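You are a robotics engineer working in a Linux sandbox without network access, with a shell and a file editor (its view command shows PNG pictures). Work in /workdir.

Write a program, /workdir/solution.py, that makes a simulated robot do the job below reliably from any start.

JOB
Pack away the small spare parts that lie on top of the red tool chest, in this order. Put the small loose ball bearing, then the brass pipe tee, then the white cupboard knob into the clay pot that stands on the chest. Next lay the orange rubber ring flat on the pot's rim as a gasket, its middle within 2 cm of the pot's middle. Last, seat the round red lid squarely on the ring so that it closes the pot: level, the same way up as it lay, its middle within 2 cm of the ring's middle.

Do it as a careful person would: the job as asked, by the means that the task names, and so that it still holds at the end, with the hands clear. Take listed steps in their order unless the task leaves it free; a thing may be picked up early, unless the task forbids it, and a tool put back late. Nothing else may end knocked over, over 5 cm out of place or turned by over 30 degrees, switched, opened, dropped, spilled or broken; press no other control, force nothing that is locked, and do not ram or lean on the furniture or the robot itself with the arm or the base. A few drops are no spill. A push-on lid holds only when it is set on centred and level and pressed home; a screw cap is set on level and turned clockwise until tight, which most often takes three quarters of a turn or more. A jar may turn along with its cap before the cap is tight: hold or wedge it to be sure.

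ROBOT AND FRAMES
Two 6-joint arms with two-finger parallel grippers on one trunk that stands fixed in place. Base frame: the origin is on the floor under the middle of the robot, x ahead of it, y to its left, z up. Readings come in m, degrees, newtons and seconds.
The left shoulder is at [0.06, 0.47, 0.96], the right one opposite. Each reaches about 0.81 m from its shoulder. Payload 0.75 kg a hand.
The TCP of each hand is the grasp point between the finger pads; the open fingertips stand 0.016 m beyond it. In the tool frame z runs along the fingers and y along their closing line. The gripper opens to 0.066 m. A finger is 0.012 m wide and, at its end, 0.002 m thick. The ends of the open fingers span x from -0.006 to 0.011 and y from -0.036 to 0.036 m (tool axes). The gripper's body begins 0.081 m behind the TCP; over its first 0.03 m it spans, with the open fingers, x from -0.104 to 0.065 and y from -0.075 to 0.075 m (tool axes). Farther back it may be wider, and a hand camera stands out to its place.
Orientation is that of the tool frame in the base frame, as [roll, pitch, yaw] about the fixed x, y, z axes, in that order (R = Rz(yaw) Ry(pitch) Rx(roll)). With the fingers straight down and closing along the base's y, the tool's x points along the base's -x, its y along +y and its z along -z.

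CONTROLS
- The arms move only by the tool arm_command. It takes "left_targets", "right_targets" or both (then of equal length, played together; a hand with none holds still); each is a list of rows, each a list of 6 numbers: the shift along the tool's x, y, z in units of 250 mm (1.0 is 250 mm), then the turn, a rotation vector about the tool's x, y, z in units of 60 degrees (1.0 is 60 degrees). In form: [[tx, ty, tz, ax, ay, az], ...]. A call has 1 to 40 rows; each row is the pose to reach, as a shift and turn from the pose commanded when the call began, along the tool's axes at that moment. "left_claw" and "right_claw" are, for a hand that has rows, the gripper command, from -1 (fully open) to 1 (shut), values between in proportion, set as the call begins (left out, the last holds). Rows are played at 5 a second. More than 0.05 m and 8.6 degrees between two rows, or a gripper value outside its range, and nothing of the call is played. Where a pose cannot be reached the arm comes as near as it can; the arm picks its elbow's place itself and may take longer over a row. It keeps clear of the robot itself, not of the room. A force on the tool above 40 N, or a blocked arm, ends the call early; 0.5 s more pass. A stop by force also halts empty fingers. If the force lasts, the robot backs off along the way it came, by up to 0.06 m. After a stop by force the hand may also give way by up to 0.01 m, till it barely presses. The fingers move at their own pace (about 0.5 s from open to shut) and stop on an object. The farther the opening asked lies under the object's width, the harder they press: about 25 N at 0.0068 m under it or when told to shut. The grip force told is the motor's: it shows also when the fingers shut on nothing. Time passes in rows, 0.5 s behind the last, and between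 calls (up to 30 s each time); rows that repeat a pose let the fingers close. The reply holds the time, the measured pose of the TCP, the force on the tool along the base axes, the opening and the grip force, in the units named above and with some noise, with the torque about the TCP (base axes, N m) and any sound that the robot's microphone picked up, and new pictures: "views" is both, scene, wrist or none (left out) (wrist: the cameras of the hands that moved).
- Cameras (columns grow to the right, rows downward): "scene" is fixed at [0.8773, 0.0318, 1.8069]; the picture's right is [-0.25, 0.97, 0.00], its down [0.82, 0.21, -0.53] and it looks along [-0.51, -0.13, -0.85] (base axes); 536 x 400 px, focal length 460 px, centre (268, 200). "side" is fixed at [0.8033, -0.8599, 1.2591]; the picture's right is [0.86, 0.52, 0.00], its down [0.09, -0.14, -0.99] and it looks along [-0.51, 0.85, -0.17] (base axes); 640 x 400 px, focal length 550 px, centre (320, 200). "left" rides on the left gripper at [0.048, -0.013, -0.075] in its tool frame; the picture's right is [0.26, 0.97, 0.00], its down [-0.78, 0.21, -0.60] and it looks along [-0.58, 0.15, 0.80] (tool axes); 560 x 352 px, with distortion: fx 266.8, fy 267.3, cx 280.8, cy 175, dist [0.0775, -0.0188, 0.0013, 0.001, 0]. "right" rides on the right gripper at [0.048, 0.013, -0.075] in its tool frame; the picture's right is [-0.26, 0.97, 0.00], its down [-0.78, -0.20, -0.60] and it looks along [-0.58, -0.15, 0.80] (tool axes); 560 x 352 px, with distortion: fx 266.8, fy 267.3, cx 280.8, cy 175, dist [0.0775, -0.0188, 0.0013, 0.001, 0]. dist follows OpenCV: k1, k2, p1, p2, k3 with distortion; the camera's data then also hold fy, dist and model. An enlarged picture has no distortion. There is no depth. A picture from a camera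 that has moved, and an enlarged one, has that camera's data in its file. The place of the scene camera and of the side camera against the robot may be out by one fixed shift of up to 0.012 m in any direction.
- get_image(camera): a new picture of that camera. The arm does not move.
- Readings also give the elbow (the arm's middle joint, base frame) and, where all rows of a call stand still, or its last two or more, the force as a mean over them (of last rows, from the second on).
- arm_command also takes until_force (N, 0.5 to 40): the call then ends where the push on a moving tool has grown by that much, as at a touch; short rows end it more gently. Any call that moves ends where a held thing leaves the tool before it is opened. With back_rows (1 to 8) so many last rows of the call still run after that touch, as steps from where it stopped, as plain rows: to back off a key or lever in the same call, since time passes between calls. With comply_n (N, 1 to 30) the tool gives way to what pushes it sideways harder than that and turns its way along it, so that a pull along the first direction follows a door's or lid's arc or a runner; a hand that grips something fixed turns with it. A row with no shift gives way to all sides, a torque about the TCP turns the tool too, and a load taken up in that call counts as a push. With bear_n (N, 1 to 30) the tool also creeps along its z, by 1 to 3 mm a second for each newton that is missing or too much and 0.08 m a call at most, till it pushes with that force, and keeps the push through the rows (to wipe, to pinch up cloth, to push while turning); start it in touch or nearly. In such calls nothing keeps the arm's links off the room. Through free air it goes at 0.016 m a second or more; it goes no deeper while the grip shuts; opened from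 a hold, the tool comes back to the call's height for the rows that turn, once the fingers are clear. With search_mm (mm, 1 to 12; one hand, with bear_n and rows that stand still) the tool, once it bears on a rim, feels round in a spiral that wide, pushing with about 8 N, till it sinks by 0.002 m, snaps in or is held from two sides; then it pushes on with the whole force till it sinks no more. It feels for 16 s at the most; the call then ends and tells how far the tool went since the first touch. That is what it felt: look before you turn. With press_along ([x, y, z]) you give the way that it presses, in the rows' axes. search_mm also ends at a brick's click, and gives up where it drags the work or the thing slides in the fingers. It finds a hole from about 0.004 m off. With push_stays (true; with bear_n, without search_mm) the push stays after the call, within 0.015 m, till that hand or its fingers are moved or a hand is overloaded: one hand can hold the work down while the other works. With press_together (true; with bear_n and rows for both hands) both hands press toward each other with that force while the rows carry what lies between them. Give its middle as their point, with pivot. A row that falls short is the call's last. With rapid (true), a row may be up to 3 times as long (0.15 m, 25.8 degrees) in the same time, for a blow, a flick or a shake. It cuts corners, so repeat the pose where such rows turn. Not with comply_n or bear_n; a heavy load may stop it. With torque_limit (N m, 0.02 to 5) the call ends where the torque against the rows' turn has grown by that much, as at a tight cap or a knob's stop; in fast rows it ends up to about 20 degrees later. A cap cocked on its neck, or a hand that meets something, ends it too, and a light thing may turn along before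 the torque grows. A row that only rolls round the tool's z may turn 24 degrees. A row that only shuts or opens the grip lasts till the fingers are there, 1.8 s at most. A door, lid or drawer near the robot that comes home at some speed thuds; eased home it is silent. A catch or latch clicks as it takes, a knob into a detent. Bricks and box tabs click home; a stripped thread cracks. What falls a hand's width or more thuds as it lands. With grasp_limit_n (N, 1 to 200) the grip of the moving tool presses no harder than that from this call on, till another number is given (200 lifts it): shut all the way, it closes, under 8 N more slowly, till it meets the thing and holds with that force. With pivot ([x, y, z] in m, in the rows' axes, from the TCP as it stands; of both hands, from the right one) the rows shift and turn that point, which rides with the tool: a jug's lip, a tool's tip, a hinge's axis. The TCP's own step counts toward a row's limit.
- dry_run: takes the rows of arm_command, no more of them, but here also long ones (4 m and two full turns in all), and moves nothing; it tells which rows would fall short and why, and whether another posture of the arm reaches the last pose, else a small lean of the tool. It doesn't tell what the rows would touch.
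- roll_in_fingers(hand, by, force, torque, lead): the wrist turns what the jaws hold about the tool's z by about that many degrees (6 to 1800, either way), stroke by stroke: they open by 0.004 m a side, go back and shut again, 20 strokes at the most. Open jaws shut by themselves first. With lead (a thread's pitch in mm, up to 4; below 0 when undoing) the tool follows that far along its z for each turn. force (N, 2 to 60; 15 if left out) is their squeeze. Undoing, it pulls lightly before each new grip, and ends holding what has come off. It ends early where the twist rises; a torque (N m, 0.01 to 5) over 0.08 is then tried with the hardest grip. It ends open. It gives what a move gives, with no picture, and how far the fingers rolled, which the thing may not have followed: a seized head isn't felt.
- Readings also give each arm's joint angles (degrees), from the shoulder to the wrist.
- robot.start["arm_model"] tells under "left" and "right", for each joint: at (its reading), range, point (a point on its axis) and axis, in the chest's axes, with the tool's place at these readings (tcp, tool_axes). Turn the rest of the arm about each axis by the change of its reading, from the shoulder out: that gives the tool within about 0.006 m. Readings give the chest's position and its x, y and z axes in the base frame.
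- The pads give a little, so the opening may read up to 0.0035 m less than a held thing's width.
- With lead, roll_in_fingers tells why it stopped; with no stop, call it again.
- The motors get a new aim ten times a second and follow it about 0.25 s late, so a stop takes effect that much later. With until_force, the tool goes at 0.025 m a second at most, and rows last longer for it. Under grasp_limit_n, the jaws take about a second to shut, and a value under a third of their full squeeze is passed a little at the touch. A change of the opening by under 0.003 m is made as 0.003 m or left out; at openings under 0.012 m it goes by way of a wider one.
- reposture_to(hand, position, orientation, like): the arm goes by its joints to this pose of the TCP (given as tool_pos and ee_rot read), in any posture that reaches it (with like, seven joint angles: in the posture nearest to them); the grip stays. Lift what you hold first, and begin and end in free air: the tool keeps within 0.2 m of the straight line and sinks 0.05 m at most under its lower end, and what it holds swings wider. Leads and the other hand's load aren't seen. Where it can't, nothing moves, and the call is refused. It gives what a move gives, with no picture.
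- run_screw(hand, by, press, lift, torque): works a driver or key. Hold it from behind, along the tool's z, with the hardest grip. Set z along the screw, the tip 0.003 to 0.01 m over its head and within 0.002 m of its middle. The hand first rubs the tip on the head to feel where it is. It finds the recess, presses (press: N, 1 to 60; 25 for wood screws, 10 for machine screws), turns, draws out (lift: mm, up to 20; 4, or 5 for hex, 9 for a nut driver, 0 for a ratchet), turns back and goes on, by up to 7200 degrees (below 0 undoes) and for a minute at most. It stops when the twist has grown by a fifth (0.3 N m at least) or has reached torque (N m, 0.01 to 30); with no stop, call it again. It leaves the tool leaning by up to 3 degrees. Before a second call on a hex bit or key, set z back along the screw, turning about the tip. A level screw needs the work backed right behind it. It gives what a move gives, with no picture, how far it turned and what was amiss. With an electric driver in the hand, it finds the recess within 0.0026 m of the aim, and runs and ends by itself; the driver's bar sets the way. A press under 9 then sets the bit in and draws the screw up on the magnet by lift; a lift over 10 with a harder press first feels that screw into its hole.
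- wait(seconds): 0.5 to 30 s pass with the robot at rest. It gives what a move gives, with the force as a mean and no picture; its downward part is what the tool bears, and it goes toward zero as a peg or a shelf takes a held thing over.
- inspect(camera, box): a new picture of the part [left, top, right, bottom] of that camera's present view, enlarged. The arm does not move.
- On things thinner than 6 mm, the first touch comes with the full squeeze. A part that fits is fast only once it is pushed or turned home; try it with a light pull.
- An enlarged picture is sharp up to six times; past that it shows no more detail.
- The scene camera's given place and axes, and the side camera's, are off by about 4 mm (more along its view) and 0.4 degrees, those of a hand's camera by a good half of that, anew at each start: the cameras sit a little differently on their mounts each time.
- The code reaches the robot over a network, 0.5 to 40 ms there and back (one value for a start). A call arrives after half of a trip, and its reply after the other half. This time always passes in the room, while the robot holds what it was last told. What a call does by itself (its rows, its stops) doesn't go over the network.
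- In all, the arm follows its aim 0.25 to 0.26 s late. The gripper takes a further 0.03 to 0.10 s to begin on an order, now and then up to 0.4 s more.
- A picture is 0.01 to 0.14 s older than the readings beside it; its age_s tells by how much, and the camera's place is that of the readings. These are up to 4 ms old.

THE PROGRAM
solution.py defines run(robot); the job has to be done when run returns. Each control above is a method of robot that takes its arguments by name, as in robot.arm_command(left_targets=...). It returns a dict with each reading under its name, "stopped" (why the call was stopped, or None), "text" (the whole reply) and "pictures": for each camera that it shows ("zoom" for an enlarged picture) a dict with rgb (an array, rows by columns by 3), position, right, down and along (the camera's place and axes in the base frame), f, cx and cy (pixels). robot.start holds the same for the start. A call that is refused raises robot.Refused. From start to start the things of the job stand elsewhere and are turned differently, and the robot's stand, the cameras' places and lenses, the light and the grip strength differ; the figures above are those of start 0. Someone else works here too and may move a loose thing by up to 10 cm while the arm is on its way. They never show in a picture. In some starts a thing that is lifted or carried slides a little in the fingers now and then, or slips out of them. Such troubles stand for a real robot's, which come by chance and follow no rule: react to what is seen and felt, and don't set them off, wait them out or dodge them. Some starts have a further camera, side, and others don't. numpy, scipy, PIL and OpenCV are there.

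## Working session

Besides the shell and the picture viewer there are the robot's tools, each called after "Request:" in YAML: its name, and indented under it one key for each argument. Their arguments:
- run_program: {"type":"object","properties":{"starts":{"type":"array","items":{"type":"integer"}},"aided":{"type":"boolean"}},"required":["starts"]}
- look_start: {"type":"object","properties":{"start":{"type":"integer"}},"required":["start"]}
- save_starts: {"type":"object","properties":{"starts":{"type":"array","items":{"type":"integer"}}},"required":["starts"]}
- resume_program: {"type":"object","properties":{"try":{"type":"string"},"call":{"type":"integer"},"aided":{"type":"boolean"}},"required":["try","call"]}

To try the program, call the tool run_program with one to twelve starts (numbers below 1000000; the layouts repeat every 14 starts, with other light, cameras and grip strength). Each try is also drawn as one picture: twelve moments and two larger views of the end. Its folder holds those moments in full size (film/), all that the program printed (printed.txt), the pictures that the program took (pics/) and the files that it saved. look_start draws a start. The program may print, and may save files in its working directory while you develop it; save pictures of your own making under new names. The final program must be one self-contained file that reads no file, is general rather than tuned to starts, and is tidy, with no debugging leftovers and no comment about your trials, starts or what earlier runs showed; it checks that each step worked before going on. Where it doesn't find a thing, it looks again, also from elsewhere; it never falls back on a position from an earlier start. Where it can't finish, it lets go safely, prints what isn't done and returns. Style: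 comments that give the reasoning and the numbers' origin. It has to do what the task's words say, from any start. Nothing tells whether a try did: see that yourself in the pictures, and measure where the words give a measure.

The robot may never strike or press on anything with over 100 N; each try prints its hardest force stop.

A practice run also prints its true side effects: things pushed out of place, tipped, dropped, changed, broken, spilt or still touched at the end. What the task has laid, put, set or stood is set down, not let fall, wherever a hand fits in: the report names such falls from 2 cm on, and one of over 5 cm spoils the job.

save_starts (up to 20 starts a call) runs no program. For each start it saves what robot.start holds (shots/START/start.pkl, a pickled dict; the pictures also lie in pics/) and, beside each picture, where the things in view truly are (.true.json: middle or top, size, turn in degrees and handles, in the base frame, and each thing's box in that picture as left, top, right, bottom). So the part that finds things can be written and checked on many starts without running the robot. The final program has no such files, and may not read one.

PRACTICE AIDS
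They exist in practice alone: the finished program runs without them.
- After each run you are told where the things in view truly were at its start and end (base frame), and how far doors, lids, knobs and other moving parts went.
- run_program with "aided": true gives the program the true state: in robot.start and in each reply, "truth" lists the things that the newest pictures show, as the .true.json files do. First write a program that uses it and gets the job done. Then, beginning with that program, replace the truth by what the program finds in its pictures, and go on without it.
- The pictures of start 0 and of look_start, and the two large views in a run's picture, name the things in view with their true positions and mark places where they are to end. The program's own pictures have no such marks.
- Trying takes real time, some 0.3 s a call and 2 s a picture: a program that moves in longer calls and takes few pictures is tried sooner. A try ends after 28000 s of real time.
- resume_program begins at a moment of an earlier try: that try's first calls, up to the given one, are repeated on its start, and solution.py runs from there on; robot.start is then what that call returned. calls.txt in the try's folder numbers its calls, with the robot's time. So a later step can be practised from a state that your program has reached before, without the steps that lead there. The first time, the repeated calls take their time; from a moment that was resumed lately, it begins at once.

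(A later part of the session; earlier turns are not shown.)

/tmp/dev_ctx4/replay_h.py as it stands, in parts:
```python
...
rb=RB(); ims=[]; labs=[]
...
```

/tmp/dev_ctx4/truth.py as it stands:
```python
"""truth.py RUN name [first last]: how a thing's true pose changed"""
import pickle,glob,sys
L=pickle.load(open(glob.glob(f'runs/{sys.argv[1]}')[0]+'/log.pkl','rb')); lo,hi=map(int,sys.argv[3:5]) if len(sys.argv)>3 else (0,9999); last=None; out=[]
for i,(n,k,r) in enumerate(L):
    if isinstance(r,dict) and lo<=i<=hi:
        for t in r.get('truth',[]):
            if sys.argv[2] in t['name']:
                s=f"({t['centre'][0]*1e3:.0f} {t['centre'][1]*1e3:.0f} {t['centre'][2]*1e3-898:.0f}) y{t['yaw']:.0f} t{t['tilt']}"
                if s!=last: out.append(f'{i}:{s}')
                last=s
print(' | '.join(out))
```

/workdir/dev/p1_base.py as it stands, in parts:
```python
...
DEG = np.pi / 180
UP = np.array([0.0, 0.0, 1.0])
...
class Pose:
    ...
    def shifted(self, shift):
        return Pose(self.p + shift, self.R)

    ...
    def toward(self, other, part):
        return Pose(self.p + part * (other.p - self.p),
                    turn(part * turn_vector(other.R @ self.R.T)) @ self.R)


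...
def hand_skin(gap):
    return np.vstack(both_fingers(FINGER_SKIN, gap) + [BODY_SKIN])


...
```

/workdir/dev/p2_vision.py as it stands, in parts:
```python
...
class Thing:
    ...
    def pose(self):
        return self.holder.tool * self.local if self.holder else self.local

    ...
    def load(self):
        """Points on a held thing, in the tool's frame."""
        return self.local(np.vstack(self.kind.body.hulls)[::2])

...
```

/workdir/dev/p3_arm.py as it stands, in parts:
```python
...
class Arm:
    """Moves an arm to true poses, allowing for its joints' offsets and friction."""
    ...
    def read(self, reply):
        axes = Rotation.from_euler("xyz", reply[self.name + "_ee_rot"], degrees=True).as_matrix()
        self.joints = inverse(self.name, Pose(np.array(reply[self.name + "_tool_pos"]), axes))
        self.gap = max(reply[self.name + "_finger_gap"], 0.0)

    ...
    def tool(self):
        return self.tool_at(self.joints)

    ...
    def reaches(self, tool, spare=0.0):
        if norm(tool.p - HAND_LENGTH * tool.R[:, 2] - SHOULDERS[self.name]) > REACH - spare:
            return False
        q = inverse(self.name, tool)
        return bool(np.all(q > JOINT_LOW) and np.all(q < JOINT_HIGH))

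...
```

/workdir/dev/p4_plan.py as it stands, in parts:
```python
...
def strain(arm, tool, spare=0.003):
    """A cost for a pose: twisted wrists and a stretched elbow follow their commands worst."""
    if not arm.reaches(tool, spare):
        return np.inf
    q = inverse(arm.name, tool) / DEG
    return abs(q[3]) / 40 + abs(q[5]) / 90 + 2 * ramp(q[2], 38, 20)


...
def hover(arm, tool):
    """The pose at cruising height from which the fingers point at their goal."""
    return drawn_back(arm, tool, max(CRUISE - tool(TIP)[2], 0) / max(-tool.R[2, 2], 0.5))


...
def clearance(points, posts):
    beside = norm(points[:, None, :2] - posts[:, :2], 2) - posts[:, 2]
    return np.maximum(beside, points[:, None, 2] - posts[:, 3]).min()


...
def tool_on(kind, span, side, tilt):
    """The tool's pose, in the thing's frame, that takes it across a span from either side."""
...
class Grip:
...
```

Request:
run_program:
  starts: [100,101,102,103,104,105,106,107,108,109,110,111]
  aided: true

```text
start 100: the program ran to its end; ended at 280 s after 139 calls; force stops 1, the hardest at 40 N; side effects: none; picture: runs/014_start100/film.png
truly, at the start (base frame, m): ball bearing middle [0.441, -0.097, 0.903], turned -115.0 degrees; clay pot middle [0.499, 0.043, 0.934], turned -176.0 degrees; pipe tee middle [0.491, -0.124, 0.907], turned -87.0 degrees; cupboard knob middle [0.459, -0.04, 0.91], turned 139.0 degrees; rubber jar ring middle [0.414, 0.162, 0.899], turned -1.0 degrees; spare jar lid middle [0.468, 0.271, 0.903], turned 7.0 degrees; bearing block middle [0.45, -0.22, 0.935], turned -98.0 degrees; tool chest spanners drawer middle [0.453, 0.02, 0.817], slid to 0.0 (shut 0.0, open 0.304)
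truly, at the end (base frame, m): ball bearing middle [0.502, 0.038, 0.909], turned -88.0 degrees; clay pot middle [0.499, 0.043, 0.934], turned -176.0 degrees; pipe tee middle [0.502, 0.036, 0.923], turned -126.0 degrees; cupboard knob middle [0.505, 0.039, 0.944], turned 103.0 degrees; rubber jar ring middle [0.498, 0.044, 0.971], turned -3.0 degrees; spare jar lid middle [0.499, 0.044, 0.978], turned -6.0 degrees
truly, parts that move: tool chest spanners drawer slides from 0 (shut) to 304 (open) mm: 0 at the start, 0 to 0 on the way, 0 at the end; tool chest sockets drawer slides from 0 (shut) to 304 (open) mm: 0 at the start, 0 to 0 on the way, 0 at the end; tool chest drivers drawer slides from 0 (shut) to 304 (open) mm: 0 at the start, 0 to 0 on the way, 0 at the end; tool chest pliers drawer slides from 0 (shut) to 304 (open) mm: 0 at the start, 0 to 0 on the way, 0 at the end
red lid: it lies otherwise than the grip was planned for
red lid: it lies otherwise than the grip was planned for
The three parts are in the pot, and ring and lid close it.
calls 140 real 458 cpu 20

start 101: the program ran to its end; ended at 281 s after 134 calls; force stops 0; side effects: none; picture: runs/014_start101/film.png
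truly, at the start (base frame, m): ball bearing middle [0.358, -0.133, 0.903], turned 122.0 degrees; clay pot middle [0.495, 0.047, 0.934], turned 49.0 degrees; pipe tee middle [0.475, -0.044, 0.907], turned 140.0 degrees; cupboard knob middle [0.374, 0.018, 0.91], turned -157.0 degrees; rubber jar ring middle [0.534, 0.238, 0.899], turned 6.0 degrees; spare jar lid middle [0.328, 0.256, 0.903], turned 172.0 degrees; bearing block middle [0.463, -0.22, 0.935], turned -98.0 degrees; tool chest spanners drawer middle [0.453, 0.02, 0.817], slid to 0.0 (shut 0.0, open 0.304)
truly, at the end (base frame, m): ball bearing middle [0.493, 0.045, 0.909], turned 147.0 degrees; clay pot middle [0.495, 0.047, 0.934], turned 49.0 degrees; pipe tee middle [0.496, 0.047, 0.923], turned 158.0 degrees; cupboard knob middle [0.503, 0.041, 0.944], turned -129.0 degrees; rubber jar ring middle [0.495, 0.047, 0.971], turned -15.0 degrees; spare jar lid middle [0.494, 0.045, 0.978], turned 162.0 degrees
truly, parts that move: tool chest spanners drawer slides from 0 (shut) to 304 (open) mm: 0 at the start, 0 to 0 on the way, 0 at the end; tool chest sockets drawer slides from 0 (shut) to 304 (open) mm: 0 at the start, 0 to 0 on the way, 0 at the end; tool chest drivers drawer slides from 0 (shut) to 304 (open) mm: 0 at the start, 0 to 0 on the way, 0 at the end
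The three parts are in the pot, and ring and lid close it.
calls 135 real 461 cpu 18

start 102: the program ran to its end; ended at 234 s after 125 calls; force stops 1, the hardest at 40 N; side effects: none; picture: runs/014_start102/film.png
truly, at the start (base frame, m): ball bearing middle [0.319, -0.038, 0.903], turned 69.0 degrees; clay pot middle [0.504, 0.082, 0.934], turned 92.0 degrees; pipe tee middle [0.472, -0.01, 0.907], turned 96.0 degrees; cupboard knob middle [0.383, -0.033, 0.91], turned 54.0 degrees; rubber jar ring middle [0.639, 0.214, 0.899], turned 55.0 degrees; spare jar lid middle [0.464, 0.366, 0.903], turned 167.0 degrees; tool chest spanners drawer middle [0.453, 0.12, 0.817], slid to 0.0 (shut 0.0, open 0.304); bearing block middle [0.484, -0.12, 0.935], turned -98.0 degrees; tool chest sockets drawer middle [0.45, 0.12, 0.747], slid to 0.0 (shut 0.0, open 0.304)
truly, at the end (base frame, m): ball bearing middle [0.509, 0.079, 0.909], turned 120.0 degrees; clay pot middle [0.504, 0.082, 0.934], turned 92.0 degrees; pipe tee middle [0.499, 0.084, 0.923], turned 21.0 degrees; cupboard knob middle [0.511, 0.065, 0.942], turned 85.0 degrees; rubber jar ring middle [0.503, 0.081, 0.971], turned 53.0 degrees; spare jar lid middle [0.504, 0.08, 0.978], turned 148.0 degrees
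truly, parts that move: tool chest spanners drawer slides from 0 (shut) to 304 (open) mm: 0 at the start, 0 to 0 on the way, 0 at the end; tool chest sockets drawer slides from 0 (shut) to 304 (open) mm: 0 at the start, 0 to 0 on the way, 0 at the end; tool chest drivers drawer slides from 0 (shut) to 304 (open) mm: 0 at the start, 0 to 0 on the way, 0 at the end; tool chest pliers drawer slides from 0 (shut) to 304 (open) mm: 0 at the start, 0 to 0 on the way, 0 at the end
ball bearing: the fingers do not get down beside it
The three parts are in the pot, and ring and lid close it.
calls 126 real 388 cpu 18

start 103: the program ran to its end; ended at 226 s after 132 calls; force stops 0; side effects: none; picture: runs/014_start103/film.png
truly, at the start (base frame, m): ball bearing middle [0.334, -0.124, 0.903], turned 2.0 degrees; clay pot middle [0.483, 0.048, 0.934], turned 61.0 degrees; pipe tee middle [0.446, -0.069, 0.907], turned -36.0 degrees; cupboard knob middle [0.384, 0.046, 0.91], turned -116.0 degrees; rubber jar ring middle [0.502, 0.192, 0.899], turned -123.0 degrees; spare jar lid middle [0.383, 0.193, 0.903], turned 50.0 degrees; bearing block middle [0.355, -0.22, 0.935], turned -98.0 degrees; tool chest spanners drawer middle [0.453, 0.02, 0.817], slid to 0.0 (shut 0.0, open 0.304)
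truly, at the end (base frame, m): ball bearing middle [0.488, 0.046, 0.909], turned 12.0 degrees; clay pot middle [0.483, 0.049, 0.934], turned 60.0 degrees; pipe tee middle [0.486, 0.054, 0.923], turned -47.0 degrees; cupboard knob middle [0.489, 0.04, 0.944], turned -115.0 degrees; rubber jar ring middle [0.484, 0.05, 0.971], turned -122.0 degrees; spare jar lid middle [0.484, 0.049, 0.978], turned 46.0 degrees
truly, parts that move: tool chest spanners drawer slides from 0 (shut) to 304 (open) mm: 0 at the start, 0 to 0 on the way, 0 at the end; tool chest sockets drawer slides from 0 (shut) to 304 (open) mm: 0 at the start, 0 to 0 on the way, 0 at the end; tool chest drivers drawer slides from 0 (shut) to 304 (open) mm: 0 at the start, 0 to 0 on the way, 0 at the end; tool chest pliers drawer slides from 0 (shut) to 304 (open) mm: 0 at the start, 0 to 0 on the way, 0 at the end; tool chest clamps drawer slides from 0 (shut) to 304 (open) mm: 0 at the start, 0 to 0 on the way, 0 at the end
red lid: it lies otherwise than the grip was planned for
red lid: it lies otherwise than the grip was planned for
The three parts are in the pot, and ring and lid close it.
calls 133 real 389 cpu 20

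start 104: the program ran to its end; ended at 259 s after 128 calls; force stops 0; side effects: none; picture: runs/014_start104/film.png
truly, at the start (base frame, m): ball bearing middle [0.323, -0.148, 0.903], turned 8.0 degrees; clay pot middle [0.486, -0.06, 0.934], turned 90.0 degrees; pipe tee middle [0.477, -0.145, 0.907], turned -46.0 degrees; cupboard knob middle [0.416, -0.186, 0.91], turned 115.0 degrees; rubber jar ring middle [0.529, 0.202, 0.899], turned -110.0 degrees; spare jar lid middle [0.413, 0.164, 0.903], turned 53.0 degrees; bearing block middle [0.466, -0.32, 0.935], turned -98.0 degrees; tool chest spanners drawer middle [0.453, -0.08, 0.817], slid to 0.0 (shut 0.0, open 0.304); tool chest sockets drawer middle [0.45, -0.08, 0.747], slid to 0.0 (shut 0.0, open 0.304)
truly, at the end (base frame, m): ball bearing middle [0.486, -0.054, 0.909], turned -1.0 degrees; clay pot middle [0.485, -0.06, 0.934], turned 89.0 degrees; pipe tee middle [0.485, -0.053, 0.923], turned -22.0 degrees; cupboard knob middle [0.491, -0.048, 0.944], turned 133.0 degrees; rubber jar ring middle [0.484, -0.059, 0.971], turned -175.0 degrees; spare jar lid middle [0.486, -0.061, 0.978], turned 38.0 degrees; bearing block middle [0.466, -0.32, 0.935], turned -98.0 degrees
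truly, parts that move: tool chest spanners drawer slides from 0 (shut) to 304 (open) mm: 0 at the start, 0 to 0 on the way, 0 at the end; tool chest sockets drawer slides from 0 (shut) to 304 (open) mm: 0 at the start, 0 to 0 on the way, 0 at the end; tool chest drivers drawer slides from 0 (shut) to 304 (open) mm: 0 at the start, 0 to 0 on the way, 0 at the end; tool chest pliers drawer slides from 0 (shut) to 304 (open) mm: 0 at the start, 0 to 0 on the way, 0 at the end; tool chest clamps drawer slides from 0 (shut) to 304 (open) mm: 0 at the start, 0 to 0 on the way, 0 at the end
The three parts are in the pot, and ring and lid close it.
calls 129 real 453 cpu 20

start 105: the program ran to its end; ended at 268 s after 133 calls; force stops 0; side effects: none; picture: runs/014_start105/film.png
truly, at the start (base frame, m): ball bearing middle [0.474, -0.167, 0.903], turned -81.0 degrees; clay pot middle [0.521, -0.052, 0.934], turned -122.0 degrees; pipe tee middle [0.551, -0.169, 0.907], turned 6.0 degrees; cupboard knob middle [0.436, -0.07, 0.91], turned -106.0 degrees; rubber jar ring middle [0.664, 0.21, 0.899], turned -131.0 degrees; spare jar lid middle [0.415, 0.169, 0.903], turned 97.0 degrees; bearing block middle [0.54, -0.27, 0.935], turned -98.0 degrees; tool chest spanners drawer middle [0.503, -0.03, 0.817], slid to 0.0 (shut 0.0, open 0.304)
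truly, at the end (base frame, m): ball bearing middle [0.525, -0.045, 0.909], turned -83.0 degrees; clay pot middle [0.522, -0.051, 0.934], turned -121.0 degrees; pipe tee middle [0.524, -0.051, 0.923], turned 34.0 degrees; cupboard knob middle [0.532, -0.046, 0.944], turned -121.0 degrees; rubber jar ring middle [0.522, -0.05, 0.971], turned -172.0 degrees; spare jar lid middle [0.522, -0.049, 0.978], turned 85.0 degrees
truly, parts that move: tool chest spanners drawer slides from 0 (shut) to 304 (open) mm: 0 at the start, 0 to 0 on the way, 0 at the end; tool chest sockets drawer slides from 0 (shut) to 304 (open) mm: 0 at the start, 0 to 0 on the way, 0 at the end
The three parts are in the pot, and ring and lid close it.
calls 134 real 450 cpu 17

start 106: the program ran to its end; ended at 277 s after 138 calls; force stops 2, the hardest at 40 N; side effects: none; picture: runs/014_start106/film.png
truly, at the start (base frame, m): ball bearing middle [0.313, -0.078, 0.903], turned -159.0 degrees; clay pot middle [0.494, -0.033, 0.934], turned 2.0 degrees; pipe tee middle [0.368, -0.026, 0.907], turned -160.0 degrees; cupboard knob middle [0.331, 0.074, 0.91], turned -94.0 degrees; rubber jar ring middle [0.511, 0.176, 0.899], turned 64.0 degrees; spare jar lid middle [0.393, 0.219, 0.903], turned 140.0 degrees; bearing block middle [0.39, -0.212, 0.935], turned -98.0 degrees; tool chest spanners drawer middle [0.453, 0.07, 0.817], slid to 0.0 (shut 0.0, open 0.304)
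truly, at the end (base frame, m): ball bearing middle [0.486, -0.042, 0.917], turned 145.0 degrees; clay pot middle [0.495, -0.032, 0.934], turned 1.0 degrees; pipe tee middle [0.503, -0.032, 0.92], turned -61.0 degrees; cupboard knob middle [0.495, -0.016, 0.944], turned -122.0 degrees; rubber jar ring middle [0.495, -0.033, 0.971], turned 50.0 degrees; spare jar lid middle [0.495, -0.033, 0.978], turned 97.0 degrees
truly, parts that move: tool chest spanners drawer slides from 0 (shut) to 304 (open) mm: 0 at the start, 0 to 0 on the way, 0 at the end; tool chest sockets drawer slides from 0 (shut) to 304 (open) mm: 0 at the start, 0 to 0 on the way, 0 at the end; tool chest drivers drawer slides from 0 (shut) to 304 (open) mm: 0 at the start, 0 to 0 on the way, 0 at the end; tool chest pliers drawer slides from 0 (shut) to 304 (open) mm: 0 at the start, 0 to 0 on the way, 0 at the end; tool chest clamps drawer slides from 0 (shut) to 304 (open) mm: 0 at the start, 0 to 0 on the way, 0 at the end
red lid: it lies otherwise than the grip was planned for
The three parts are in the pot, and ring and lid close it.
calls 139 real 466 cpu 22

start 107: the program ran to its end; ended at 180 s after 66 calls; force stops 0; side effects: none; picture: runs/014_start107/film.png
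truly, at the start (base frame, m): ball bearing middle [0.332, -0.051, 0.903], turned 111.0 degrees; clay pot middle [0.462, 0.027, 0.934], turned 163.0 degrees; pipe tee middle [0.498, -0.098, 0.907], turned 153.0 degrees; cupboard knob middle [0.317, 0.012, 0.91], turned 158.0 degrees; rubber jar ring middle [0.48, 0.244, 0.899], turned 158.0 degrees; spare jar lid middle [0.316, 0.197, 0.903], turned -83.0 degrees; bearing block middle [0.39, -0.166, 0.935], turned -98.0 degrees; tool chest spanners drawer middle [0.453, 0.02, 0.817], slid to 0.0 (shut 0.0, open 0.304)
truly, at the end (base frame, m): ball bearing middle [0.464, 0.026, 0.909], turned 132.0 degrees; clay pot middle [0.462, 0.027, 0.934], turned 163.0 degrees; pipe tee middle [0.482, -0.035, 0.907], turned 157.0 degrees; cupboard knob middle [0.317, 0.012, 0.91], turned 158.0 degrees; rubber jar ring middle [0.48, 0.244, 0.899], turned 158.0 degrees; spare jar lid middle [0.316, 0.197, 0.903], turned -83.0 degrees
truly, parts that move: tool chest spanners drawer slides from 0 (shut) to 304 (open) mm: 0 at the start, 0 to 0 on the way, 0 at the end; tool chest sockets drawer slides from 0 (shut) to 304 (open) mm: 0 at the start, 0 to 0 on the way, 0 at the end; tool chest drivers drawer slides from 0 (shut) to 304 (open) mm: 0 at the start, 0 to 0 on the way, 0 at the end; tool chest pliers drawer slides from 0 (shut) to 304 (open) mm: 0 at the start, 0 to 0 on the way, 0 at the end
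pipe tee: it lies otherwise than the grip was planned for
pipe tee: it has slipped out of the fingers
pipe tee: no arm can get at it
pipe tee: no arm can get at it
pipe tee: no arm can get at it
pipe tee: no arm can get at it
pipe tee: no arm can get at it
pipe tee: no arm can get at it
pipe tee: no arm can get at it
pipe tee: no arm can get at it
pipe tee: no arm can get at it
pipe tee: no arm can get at it
Stopping: the pipe tee could not be put in its place.
Not in place: pipe tee, cupboard knob, rubber ring, red lid
calls 67 real 296 cpu 29

start 108: the program ran to its end; ended at 219 s after 113 calls; force stops 0; side effects: none; picture: runs/014_start108/film.png
truly, at the start (base frame, m): ball bearing middle [0.321, -0.086, 0.903], turned 103.0 degrees; clay pot middle [0.503, -0.008, 0.934], turned 4.0 degrees; pipe tee middle [0.485, -0.115, 0.907], turned 51.0 degrees; cupboard knob middle [0.372, -0.014, 0.91], turned 31.0 degrees; rubber jar ring middle [0.663, 0.222, 0.899], turned -147.0 degrees; spare jar lid middle [0.519, 0.258, 0.903], turned 44.0 degrees; bearing block middle [0.472, -0.22, 0.935], turned -98.0 degrees; tool chest spanners drawer middle [0.453, 0.02, 0.817], slid to 0.0 (shut 0.0, open 0.304)
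truly, at the end (base frame, m): ball bearing middle [0.512, -0.005, 0.909], turned 98.0 degrees; clay pot middle [0.505, -0.007, 0.934], turned 3.0 degrees; pipe tee middle [0.504, -0.003, 0.923], turned 45.0 degrees; cupboard knob middle [0.515, -0.001, 0.944], turned 17.0 degrees; rubber jar ring middle [0.505, -0.008, 0.971], turned -167.0 degrees; spare jar lid middle [0.505, -0.007, 0.978], turned 22.0 degrees
truly, parts that move: tool chest spanners drawer slides from 0 (shut) to 304 (open) mm: 0 at the start, 0 to 0 on the way, 0 at the end; tool chest sockets drawer slides from 0 (shut) to 304 (open) mm: 0 at the start, 0 to 0 on the way, 0 at the end; tool chest drivers drawer slides from 0 (shut) to 304 (open) mm: 0 at the start, 0 to 0 on the way, 0 at the end; tool chest pliers drawer slides from 0 (shut) to 304 (open) mm: 0 at the start, 0 to 0 on the way, 0 at the end; tool chest clamps drawer slides from 0 (shut) to 304 (open) mm: 0 at the start, 0 to 0 on the way, 0 at the end
The three parts are in the pot, and ring and lid close it.
calls 114 real 368 cpu 16

start 109: the program ran to its end; ended at 231 s after 111 calls; force stops 0; side effects: none; picture: runs/014_start109/film.png
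truly, at the start (base frame, m): ball bearing middle [0.334, 0.008, 0.903], turned -5.0 degrees; clay pot middle [0.433, 0.047, 0.934], turned -92.0 degrees; pipe tee middle [0.465, -0.069, 0.907], turned 37.0 degrees; cupboard knob middle [0.37, -0.059, 0.91], turned 93.0 degrees; rubber jar ring middle [0.601, 0.089, 0.899], turned 76.0 degrees; spare jar lid middle [0.387, 0.255, 0.903], turned 14.0 degrees; bearing block middle [0.448, -0.22, 0.935], turned -98.0 degrees; tool chest spanners drawer middle [0.453, 0.02, 0.817], slid to 0.0 (shut 0.0, open 0.304)
truly, at the end (base frame, m): ball bearing middle [0.435, 0.044, 0.909], turned 16.0 degrees; clay pot middle [0.433, 0.047, 0.934], turned -92.0 degrees; pipe tee middle [0.433, 0.045, 0.923], turned 53.0 degrees; cupboard knob middle [0.441, 0.04, 0.944], turned 99.0 degrees; rubber jar ring middle [0.434, 0.046, 0.971], turned 71.0 degrees; spare jar lid middle [0.434, 0.047, 0.978], turned -10.0 degrees
truly, parts that move: tool chest spanners drawer slides from 0 (shut) to 304 (open) mm: 0 at the start, 0 to 0 on the way, 0 at the end
The three parts are in the pot, and ring and lid close it.
calls 112 real 374 cpu 17

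start 110: the program ran to its end; ended at 215 s after 144 calls; force stops 0; side effects: none; picture: runs/014_start110/film.png
truly, at the start (base frame, m): ball bearing middle [0.311, 0.011, 0.903], turned -130.0 degrees; clay pot middle [0.394, 0.135, 0.934], turned 98.0 degrees; pipe tee middle [0.488, 0.027, 0.907], turned -124.0 degrees; cupboard knob middle [0.381, 0.025, 0.91], turned -160.0 degrees; rubber jar ring middle [0.636, 0.211, 0.899], turned -73.0 degrees; spare jar lid middle [0.5, 0.191, 0.903], turned 10.0 degrees; tool chest spanners drawer middle [0.453, 0.12, 0.817], slid to 0.0 (shut 0.0, open 0.304); bearing block middle [0.469, -0.12, 0.935], turned -98.0 degrees; tool chest sockets drawer middle [0.45, 0.12, 0.747], slid to 0.0 (shut 0.0, open 0.304)
truly, at the end (base frame, m): ball bearing middle [0.396, 0.131, 0.909], turned -116.0 degrees; clay pot middle [0.394, 0.135, 0.934], turned 98.0 degrees; pipe tee middle [0.395, 0.133, 0.923], turned -130.0 degrees; cupboard knob middle [0.398, 0.128, 0.944], turned -149.0 degrees; rubber jar ring middle [0.395, 0.134, 0.971], turned -95.0 degrees; spare jar lid middle [0.396, 0.133, 0.978], turned -3.0 degrees
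truly, parts that move: tool chest spanners drawer slides from 0 (shut) to 304 (open) mm: 0 at the start, 0 to 0 on the way, 0 at the end; tool chest sockets drawer slides from 0 (shut) to 304 (open) mm: 0 at the start, 0 to 0 on the way, 0 at the end; tool chest drivers drawer slides from 0 (shut) to 304 (open) mm: 0 at the start, 0 to 0 on the way, 0 at the end; tool chest pliers drawer slides from 0 (shut) to 304 (open) mm: 0 at the start, 0 to 0 on the way, 0 at the end; tool chest clamps drawer slides from 0 (shut) to 304 (open) mm: 0 at the start, 0 to 0 on the way, 0 at the end
The three parts are in the pot, and ring and lid close it.
calls 145 real 390 cpu 24

start 111: the program ran to its end; ended at 247 s after 126 calls; force stops 0; side effects: none; picture: runs/014_start111/film.png
truly, at the start (base frame, m): ball bearing middle [0.458, -0.024, 0.903], turned 13.0 degrees; clay pot middle [0.427, 0.072, 0.934], turned 9.0 degrees; pipe tee middle [0.452, -0.082, 0.907], turned 169.0 degrees; cupboard knob middle [0.344, 0.098, 0.91], turned -123.0 degrees; rubber jar ring middle [0.484, 0.331, 0.899], turned 34.0 degrees; spare jar lid middle [0.332, 0.274, 0.903], turned -15.0 degrees; tool chest spanners drawer middle [0.453, 0.07, 0.817], slid to 0.0 (shut 0.0, open 0.304); bearing block middle [0.39, -0.139, 0.935], turned -98.0 degrees
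truly, at the end (base frame, m): ball bearing middle [0.432, 0.079, 0.909], turned 29.0 degrees; clay pot middle [0.427, 0.071, 0.934], turned 9.0 degrees; pipe tee middle [0.428, 0.069, 0.923], turned 156.0 degrees; cupboard knob middle [0.432, 0.064, 0.944], turned -136.0 degrees; rubber jar ring middle [0.428, 0.071, 0.971], turned 33.0 degrees; spare jar lid middle [0.429, 0.073, 0.978], turned 28.0 degrees
truly, parts that move: tool chest spanners drawer slides from 0 (shut) to 304 (open) mm: 0 at the start, 0 to 0 on the way, 0 at the end; tool chest clamps drawer slides from 0 (shut) to 304 (open) mm: 0 at the start, 0 to 0 on the way, 0 at the end; tool chest sockets drawer slides from 0 (shut) to 304 (open) mm: 0 at the start, 0 to 0 on the way, 0 at the end; tool chest drivers drawer slides from 0 (shut) to 304 (open) mm: 0 at the start, 0 to 0 on the way, 0 at the end
ball bearing: the fingers do not get down beside it
The three parts are in the pot, and ring and lid close it.
calls 127 real 406 cpu 19
```

```bash
cd /workdir; cat > /tmp/hook.py <<'E'
_pg=plan_grip
def plan_grip(arms,kind,pose,posts,onward=lambda g,t:0):
    r=_pg(arms,kind,pose,posts,onward)
    if r is None:
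        print('none',[a.name for a in arms],kind.posts,np.round(pose.p*1e3),np.round(posts*1e3).tolist())
        best=[]
        for arm,span,side,tilt in product(arms,kind.spans,(-1,1),np.arange(-24,45,4)*DEG):
            g=Grip(arm,tool_on(kind,span,side,tilt),span.width); tool=pose*g.local
            if strain(arm,tool)<np.inf:
                high=hover(arm,tool); skin=hand_skin(g.opening); way=np.vstack([tool.toward(high,p)(skin) for p in np.linspace(0,1,6)])
                best.append((round(float(clearance(way,posts))*1e3,1),round(float(clearance(tool(skin),posts))*1e3,1),arm.name,round(tilt/DEG),round(np.degrees(np.arctan2(-tool.R[1,0],-tool.R[0,0]))),arm.reaches(high),arm.reaches(tool.shifted(.012*UP))))
        print(sorted(best)[-8:])
        raise End
    return r
E
sed -i '2i import os; os.environ["OMP_NUM_THREADS"]=os.environ["OPENBLAS_NUM_THREADS"]="1"' dev/replay_h.py; python3 dev/truth.py 014_start107 tee; python3 dev/replay_h.py 014_start107 36 50 2>&1 | cut -c1-700 | grep -v miss | tail -22;  for s in 100 103 106; do python3 dev/truth.py 014_start$s lid | cut -c1-200; done; for s in 102 111; do python3 dev/replay.py 014_start$s 5 22 2>&1 | grep -B9 -A1 "do not get" | cut -c1-150;  python3 dev/truth.py 014_start$s "ball bearing" | cut -c1-200; done
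```

```text
0:(498 -98 9) y153 t0 | 28:(488 -43 9) y153 t0 | 37:(487 -42 9) y153 t0 | 38:(485 -43 16) y154 t1 | 39:(482 -35 9) y157 t0
pipe tee: it lies otherwise than the grip was planned for
36 right 4 rows tip (488.6 -35.4 4.6) tilt 28 gap 50.0 F [-15.4, -14.1, -1.3] tee(2.3 5.2) 
37 right 4 rows tip (488.3 -33.8 5.0) tilt 28 gap 32.8 F [-15.0, -12.8, 0.5] tee(2.0 6.7) 
38 right 4 rows tip (486.1 -34.7 12.3) tilt 27 gap 32.8 F [7.3, 5.8, -5.4] pot(24.9 -63.6) 
39 right 7 rows tip (485.8 -35.3 84.7) tilt 27 gap 0.0 F [-10.0, -9.4, -6.1] pot(24.6 -64.3) stopped in row 4 (right hand): the held thing left the tool; the comma
pipe tee: it has slipped out of the fingers
40 right 4 rows tip (486.8 -35.5 93.4) tilt 27 gap 0.0 F [-14.5, -12.0, -9.1] pot(25.6 -64.5) 
41 right 4 rows tip (486.1 -35.6 128.0) tilt 28 gap 0.0 F [-20.4, -18.5, -10.2] pot(24.9 -64.6) 
  42 view scene blk+0.89 pot+1.00 ring+1.00 lid+0.95 
  43 view scene blk+0.85 pot+1.00 
  43 view scene tee+0.98 blk+0.85 pot+0.98 
none ['left', 'right'] [(-9, -6.5, 11, 18), (9, -6.5, 11, 18), (0, 7, 11, 18)] [481. -33. 898.] [[462.0, 29.0, 42.0, 970.0], [478.0, 245.0, 40.0, 901.0], [388.0, -178.0, 23.0, 960.0], [392.0, -148.0, 23.0, 960.0], [390.0, -163.0, 18.0, 973.0], [385.0, -201.0, 27.0, 911.0], [395.0, -125.0, 27.0, 911.0], [316.0, 198.0, 34.0, 908.0], [318.0, 14.0, 16.0, 910.0], [318.0, 14.0, 8.0, 922.0], [0.0, 0.0, 0.0, 0.0]]
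[(-6.9, -6.9, 'right', 16, 68, True, True), (-3.9, -3.9, 'right', 20, 68, True, True), (-1.8, -1.8, 'right', 24, 68, True, True), (-1.5, 0.3, 'right', 44, 68, True, True), (-0.7, -0.7, 'right', 28, 68, True, True), (-0.3, -0.3, 'right', 32, 68, True, True), (-0.1, -0.1, 'right', 36, 68, True, True), (0.1, 0.1, 'right', 40, 68, True, True)]
44 right 34 rows tip (483.9 -64.0 124.2) tilt 20 gap 66.0 F [9.9, 8.5, -0.9] tee(2.6 -31.5) 
0:(468 271 5) y7 t0 | 109:(419 226 5) y5 t0 | 110:(404 213 5) y5 t0 | 123:(403 213 18) y5 t0 | 124:(401 213 35) y5 t1 | 125:(497 44 95) y-5 t1 | 127:(500 43 91) y-6 t2 | 129:(499 43 84) y-5 t2 | 130:(
0:(383 193 5) y50 t0 | 101:(396 128 5) y52 t0 | 102:(403 95 5) y51 t0 | 114:(407 88 5) y40 t0 | 115:(407 89 16) y39 t0 | 116:(406 90 100) y39 t0 | 117:(486 51 96) y47 t1 | 119:(485 48 98) y46 t1 | 121
0:(393 219 5) y140 t0 | 95:(394 218 5) y140 t0 | 96:(393 217 5) y141 t1 | 97:(392 217 20) y141 t1 | 98:(392 217 35) y141 t1 | 99:(338 -9 31) y113 t1 | 100:(341 -10 18) y113 t1 | 101:(339 -10 12) y113 
  12 view left brg+1.00 tee?0.38 blk+0.98 
13 left 5 rows tip (316.6 -29.5 10.7) tilt 11 gap 42.1 F [-5.2, 11.3, 1.7] brg(-1.8 4.5) 
     miss (-0.6 2.3 -3.5)
14 left 3 rows tip (317.9 -34.0 13.5) tilt 12 gap 42.1 F [-0.1, 2.1, -7.3] brg(-0.6 0.0) 
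     miss (0.7 -2.1 -0.7)
15 left 3 rows tip (316.3 -31.4 12.5) tilt 12 gap 42.1 F [11.5, -23.6, 0.3] brg(-2.1 2.5) 
     miss (-0.9 0.4 -1.7)
16 left 4 rows tip (319.5 -35.3 7.6) tilt 12 gap 42.1 F [0.9, -3.9, 6.4] brg(1.0 -1.3) 
     miss (1.0 -1.4 5.2)
ball bearing: the fingers do not get down beside it
17 left 4 rows tip (318.9 -33.8 18.8) tilt 12 gap 42.1 F [-0.3, 0.3, -9.4] knob(-62.2 -4.8) 
0:(319 -38 5) y69 t0 | 26:(318 -39 5) y69 t0 | 27:(317 -37 13) y69 t1 | 28:(317 -37 33) y69 t1 | 29:(512 73 98) y118 t9 | 30:(512 75 87) y118 t9 | 31:(511 75 71) y118 t8 | 32:(512 76 54) y118 t9 | 33:
  9 view right tee+1.00 brg+1.00 pot+0.97 ring+0.89 
10 right 5 rows tip (460.1 -33.8 12.1) tilt 24 gap 42.0 F [-3.6, -4.6, 2.6] brg(1.1 -4.3) 
     miss (1.1 0.6 -2.7)
11 right 3 rows tip (458.7 -35.8 10.9) tilt 23 gap 42.0 F [19.0, 15.6, -2.0] brg(-0.3 -6.3) 
     miss (-0.3 -1.4 -3.9)
12 right 3 rows tip (458.9 -34.5 13.4) tilt 24 gap 42.0 F [15.0, 12.6, -2.6] brg(-0.1 -5.0) 
     miss (-0.1 -0.1 -1.4)
13 right 4 rows tip (460.1 -29.8 9.0) tilt 24 gap 42.0 F [-16.5, -16.6, -1.3] brg(1.1 -0.3) 
     miss (1.1 -0.3 5.1)
ball bearing: the fingers do not get down beside it
14 right 4 rows tip (458.8 -30.6 20.3) tilt 24 gap 42.0 F [2.1, 0.8, -8.7] tee(5.2 56.3) 
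0:(458 -24 5) y13 t0 | 25:(459 -25 5) y14 t0 | 26:(459 -26 14) y14 t1 | 27:(459 -25 54) y14 t1 | 28:(435 83 98) y8 t16 | 29:(433 82 88) y8 t16 | 30:(434 80 74) y8 t16 | 31:(432 79 58) y8 t16 | 32:(431
```

```bash
cd /workdir; cat > /tmp/hook.py <<'E'
OUT=[]
_f=Arm.follow
def fol(a,path,gap=None,look=False,touching=False,*aa,**k):
    q0=a.joints.copy(); b0=a.bias.copy()
    v=_f(a,path,gap,look,touching,*aa,**k)
    OUT.append(dict(i=rb.i,arm=a.name,q0=q0,path=np.array(path),aim=a.aim.copy(),lead=a.lead.copy(),bias=b0,q=a.joints.copy(),touching=touching,held=any(t.holder is a for t in a.world.things.values())))
    pickle.dump(OUT,open('/tmp/fol/'+D.split('/')[-1]+'.pkl','wb'))
    return v
Arm.follow=fol
E
mkdir -p /tmp/fol; ls -d runs/014_* | sed 's#runs/##' | xargs -P2 -I{} sh -c 'timeout 200 python3 dev/replay_h.py {} 0 9999 -q >/dev/null 2>&1'; cat > /tmp/fol.py <<'E'
import pickle,glob,numpy as np
exec(open('/workdir/dev/p1_base.py').read())
np.set_printoptions(precision=2,suppress=True,linewidth=200)
PLAY=np.array([0.17,1.05,0.36,0.17,0.35,0.15])*DEG
D={f:pickle.load(open(f,'rb')) for f in sorted(glob.glob('/tmp/fol/*.pkl'))}
for f,R in list(D.items())[:12]:
    for arm in ('left','right'):
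        S=[r for r in R if r['arm']==arm and not r['touching']]
        if len(S)<15: continue
        out=[]
        for j in (0,1,2,4):
            T=[r for r in S if abs(r['q'][j]-r['q0'][j])>.15*DEG]
            A=np.array([[1,np.sign(r['lead'][j])] for r in T]); y=np.array([r['aim'][j]-r['q'][j] for r in T])/DEG
            c=np.linalg.lstsq(A,y,rcond=None)[0]; out.append(f"j{j} b{c[0]:5.2f} p{c[1]:.2f} r{np.std(y-A@c):.2f}")
        print(f[-7:-4],arm[0],len(S),' | '.join(out))
E
python3 /tmp/fol.py
```

```text
100 l 70 j0 b-0.10 p0.03 r0.26 | j1 b-0.74 p0.95 r0.56 | j2 b 0.18 p0.20 r0.67 | j4 b-0.21 p0.12 r0.44
100 r 15 j0 b 0.42 p-0.16 r0.40 | j1 b-0.73 p1.09 r0.28 | j2 b 0.05 p0.29 r0.44 | j4 b-0.09 p0.28 r0.28
101 l 66 j0 b-0.11 p0.02 r0.28 | j1 b-0.79 p1.09 r0.44 | j2 b 0.07 p0.23 r0.67 | j4 b-0.12 p0.20 r0.40
101 r 15 j0 b-0.03 p-0.00 r0.15 | j1 b-1.17 p0.66 r0.84 | j2 b 0.32 p0.15 r0.74 | j4 b-0.42 p0.27 r0.50
102 l 74 j0 b-0.12 p0.03 r0.37 | j1 b-0.40 p1.07 r0.45 | j2 b-0.05 p0.33 r0.42 | j4 b-0.15 p0.19 r0.31
103 l 73 j0 b-0.02 p0.06 r0.18 | j1 b-0.90 p1.06 r0.45 | j2 b 0.28 p0.25 r0.50 | j4 b-0.28 p0.13 r0.33
104 r 64 j0 b 0.11 p0.01 r0.25 | j1 b-0.75 p1.06 r0.34 | j2 b 0.14 p0.23 r0.50 | j4 b-0.20 p0.09 r0.35
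105 r 68 j0 b 0.15 p0.09 r0.28 | j1 b-0.81 p1.18 r0.44 | j2 b 0.14 p0.23 r0.65 | j4 b-0.24 p0.08 r0.41
106 l 24 j0 b-0.44 p-0.01 r0.25 | j1 b-0.77 p0.98 r0.44 | j2 b-0.09 p0.49 r0.35 | j4 b 0.05 p0.23 r0.30
106 r 60 j0 b 0.09 p0.01 r0.37 | j1 b-0.26 p1.20 r0.39 | j2 b-0.22 p0.59 r0.62 | j4 b 0.06 p0.25 r0.42
107 l 15 j0 b-0.17 p-0.11 r0.42 | j1 b-0.66 p1.17 r0.35 | j2 b-0.12 p0.28 r0.56 | j4 b-0.10 p0.20 r0.37
107 r 23 j0 b 0.32 p-0.16 r0.41 | j1 b-0.44 p1.02 r0.21 | j2 b-0.37 p0.22 r0.36 | j4 b 0.10 p0.27 r0.40
108 l 24 j0 b-0.21 p-0.04 r0.33 | j1 b-0.79 p1.10 r0.34 | j2 b-0.12 p0.28 r0.39 | j4 b-0.10 p0.21 r0.29
108 r 41 j0 b 0.23 p0.03 r0.27 | j1 b-0.74 p1.11 r0.58 | j2 b 0.26 p0.22 r0.91 | j4 b-0.29 p0.17 r0.53
109 l 51 j0 b-0.20 p0.01 r0.28 | j1 b-0.64 p1.03 r0.42 | j2 b-0.07 p0.21 r0.59 | j4 b-0.05 p0.03 r0.37
109 r 15 j0 b 0.34 p-0.12 r0.41 | j1 b-0.72 p1.01 r0.24 | j2 b 0.04 p0.02 r0.40 | j4 b-0.33 p0.06 r0.33
110 l 84 j0 b-0.13 p0.08 r0.19 | j1 b-0.58 p0.99 r0.27 | j2 b-0.16 p0.36 r0.34 | j4 b-0.04 p0.21 r0.27
111 l 39 j0 b-0.01 p0.05 r0.19 | j1 b-0.74 p1.04 r0.30 | j2 b 0.12 p0.38 r0.32 | j4 b-0.13 p0.21 r0.27
111 r 38 j0 b-0.09 p0.11 r0.12 | j1 b-1.60 p1.26 r0.56 | j2 b 0.27 p0.39 r0.66 | j4 b-0.34 p0.23 r0.44
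```

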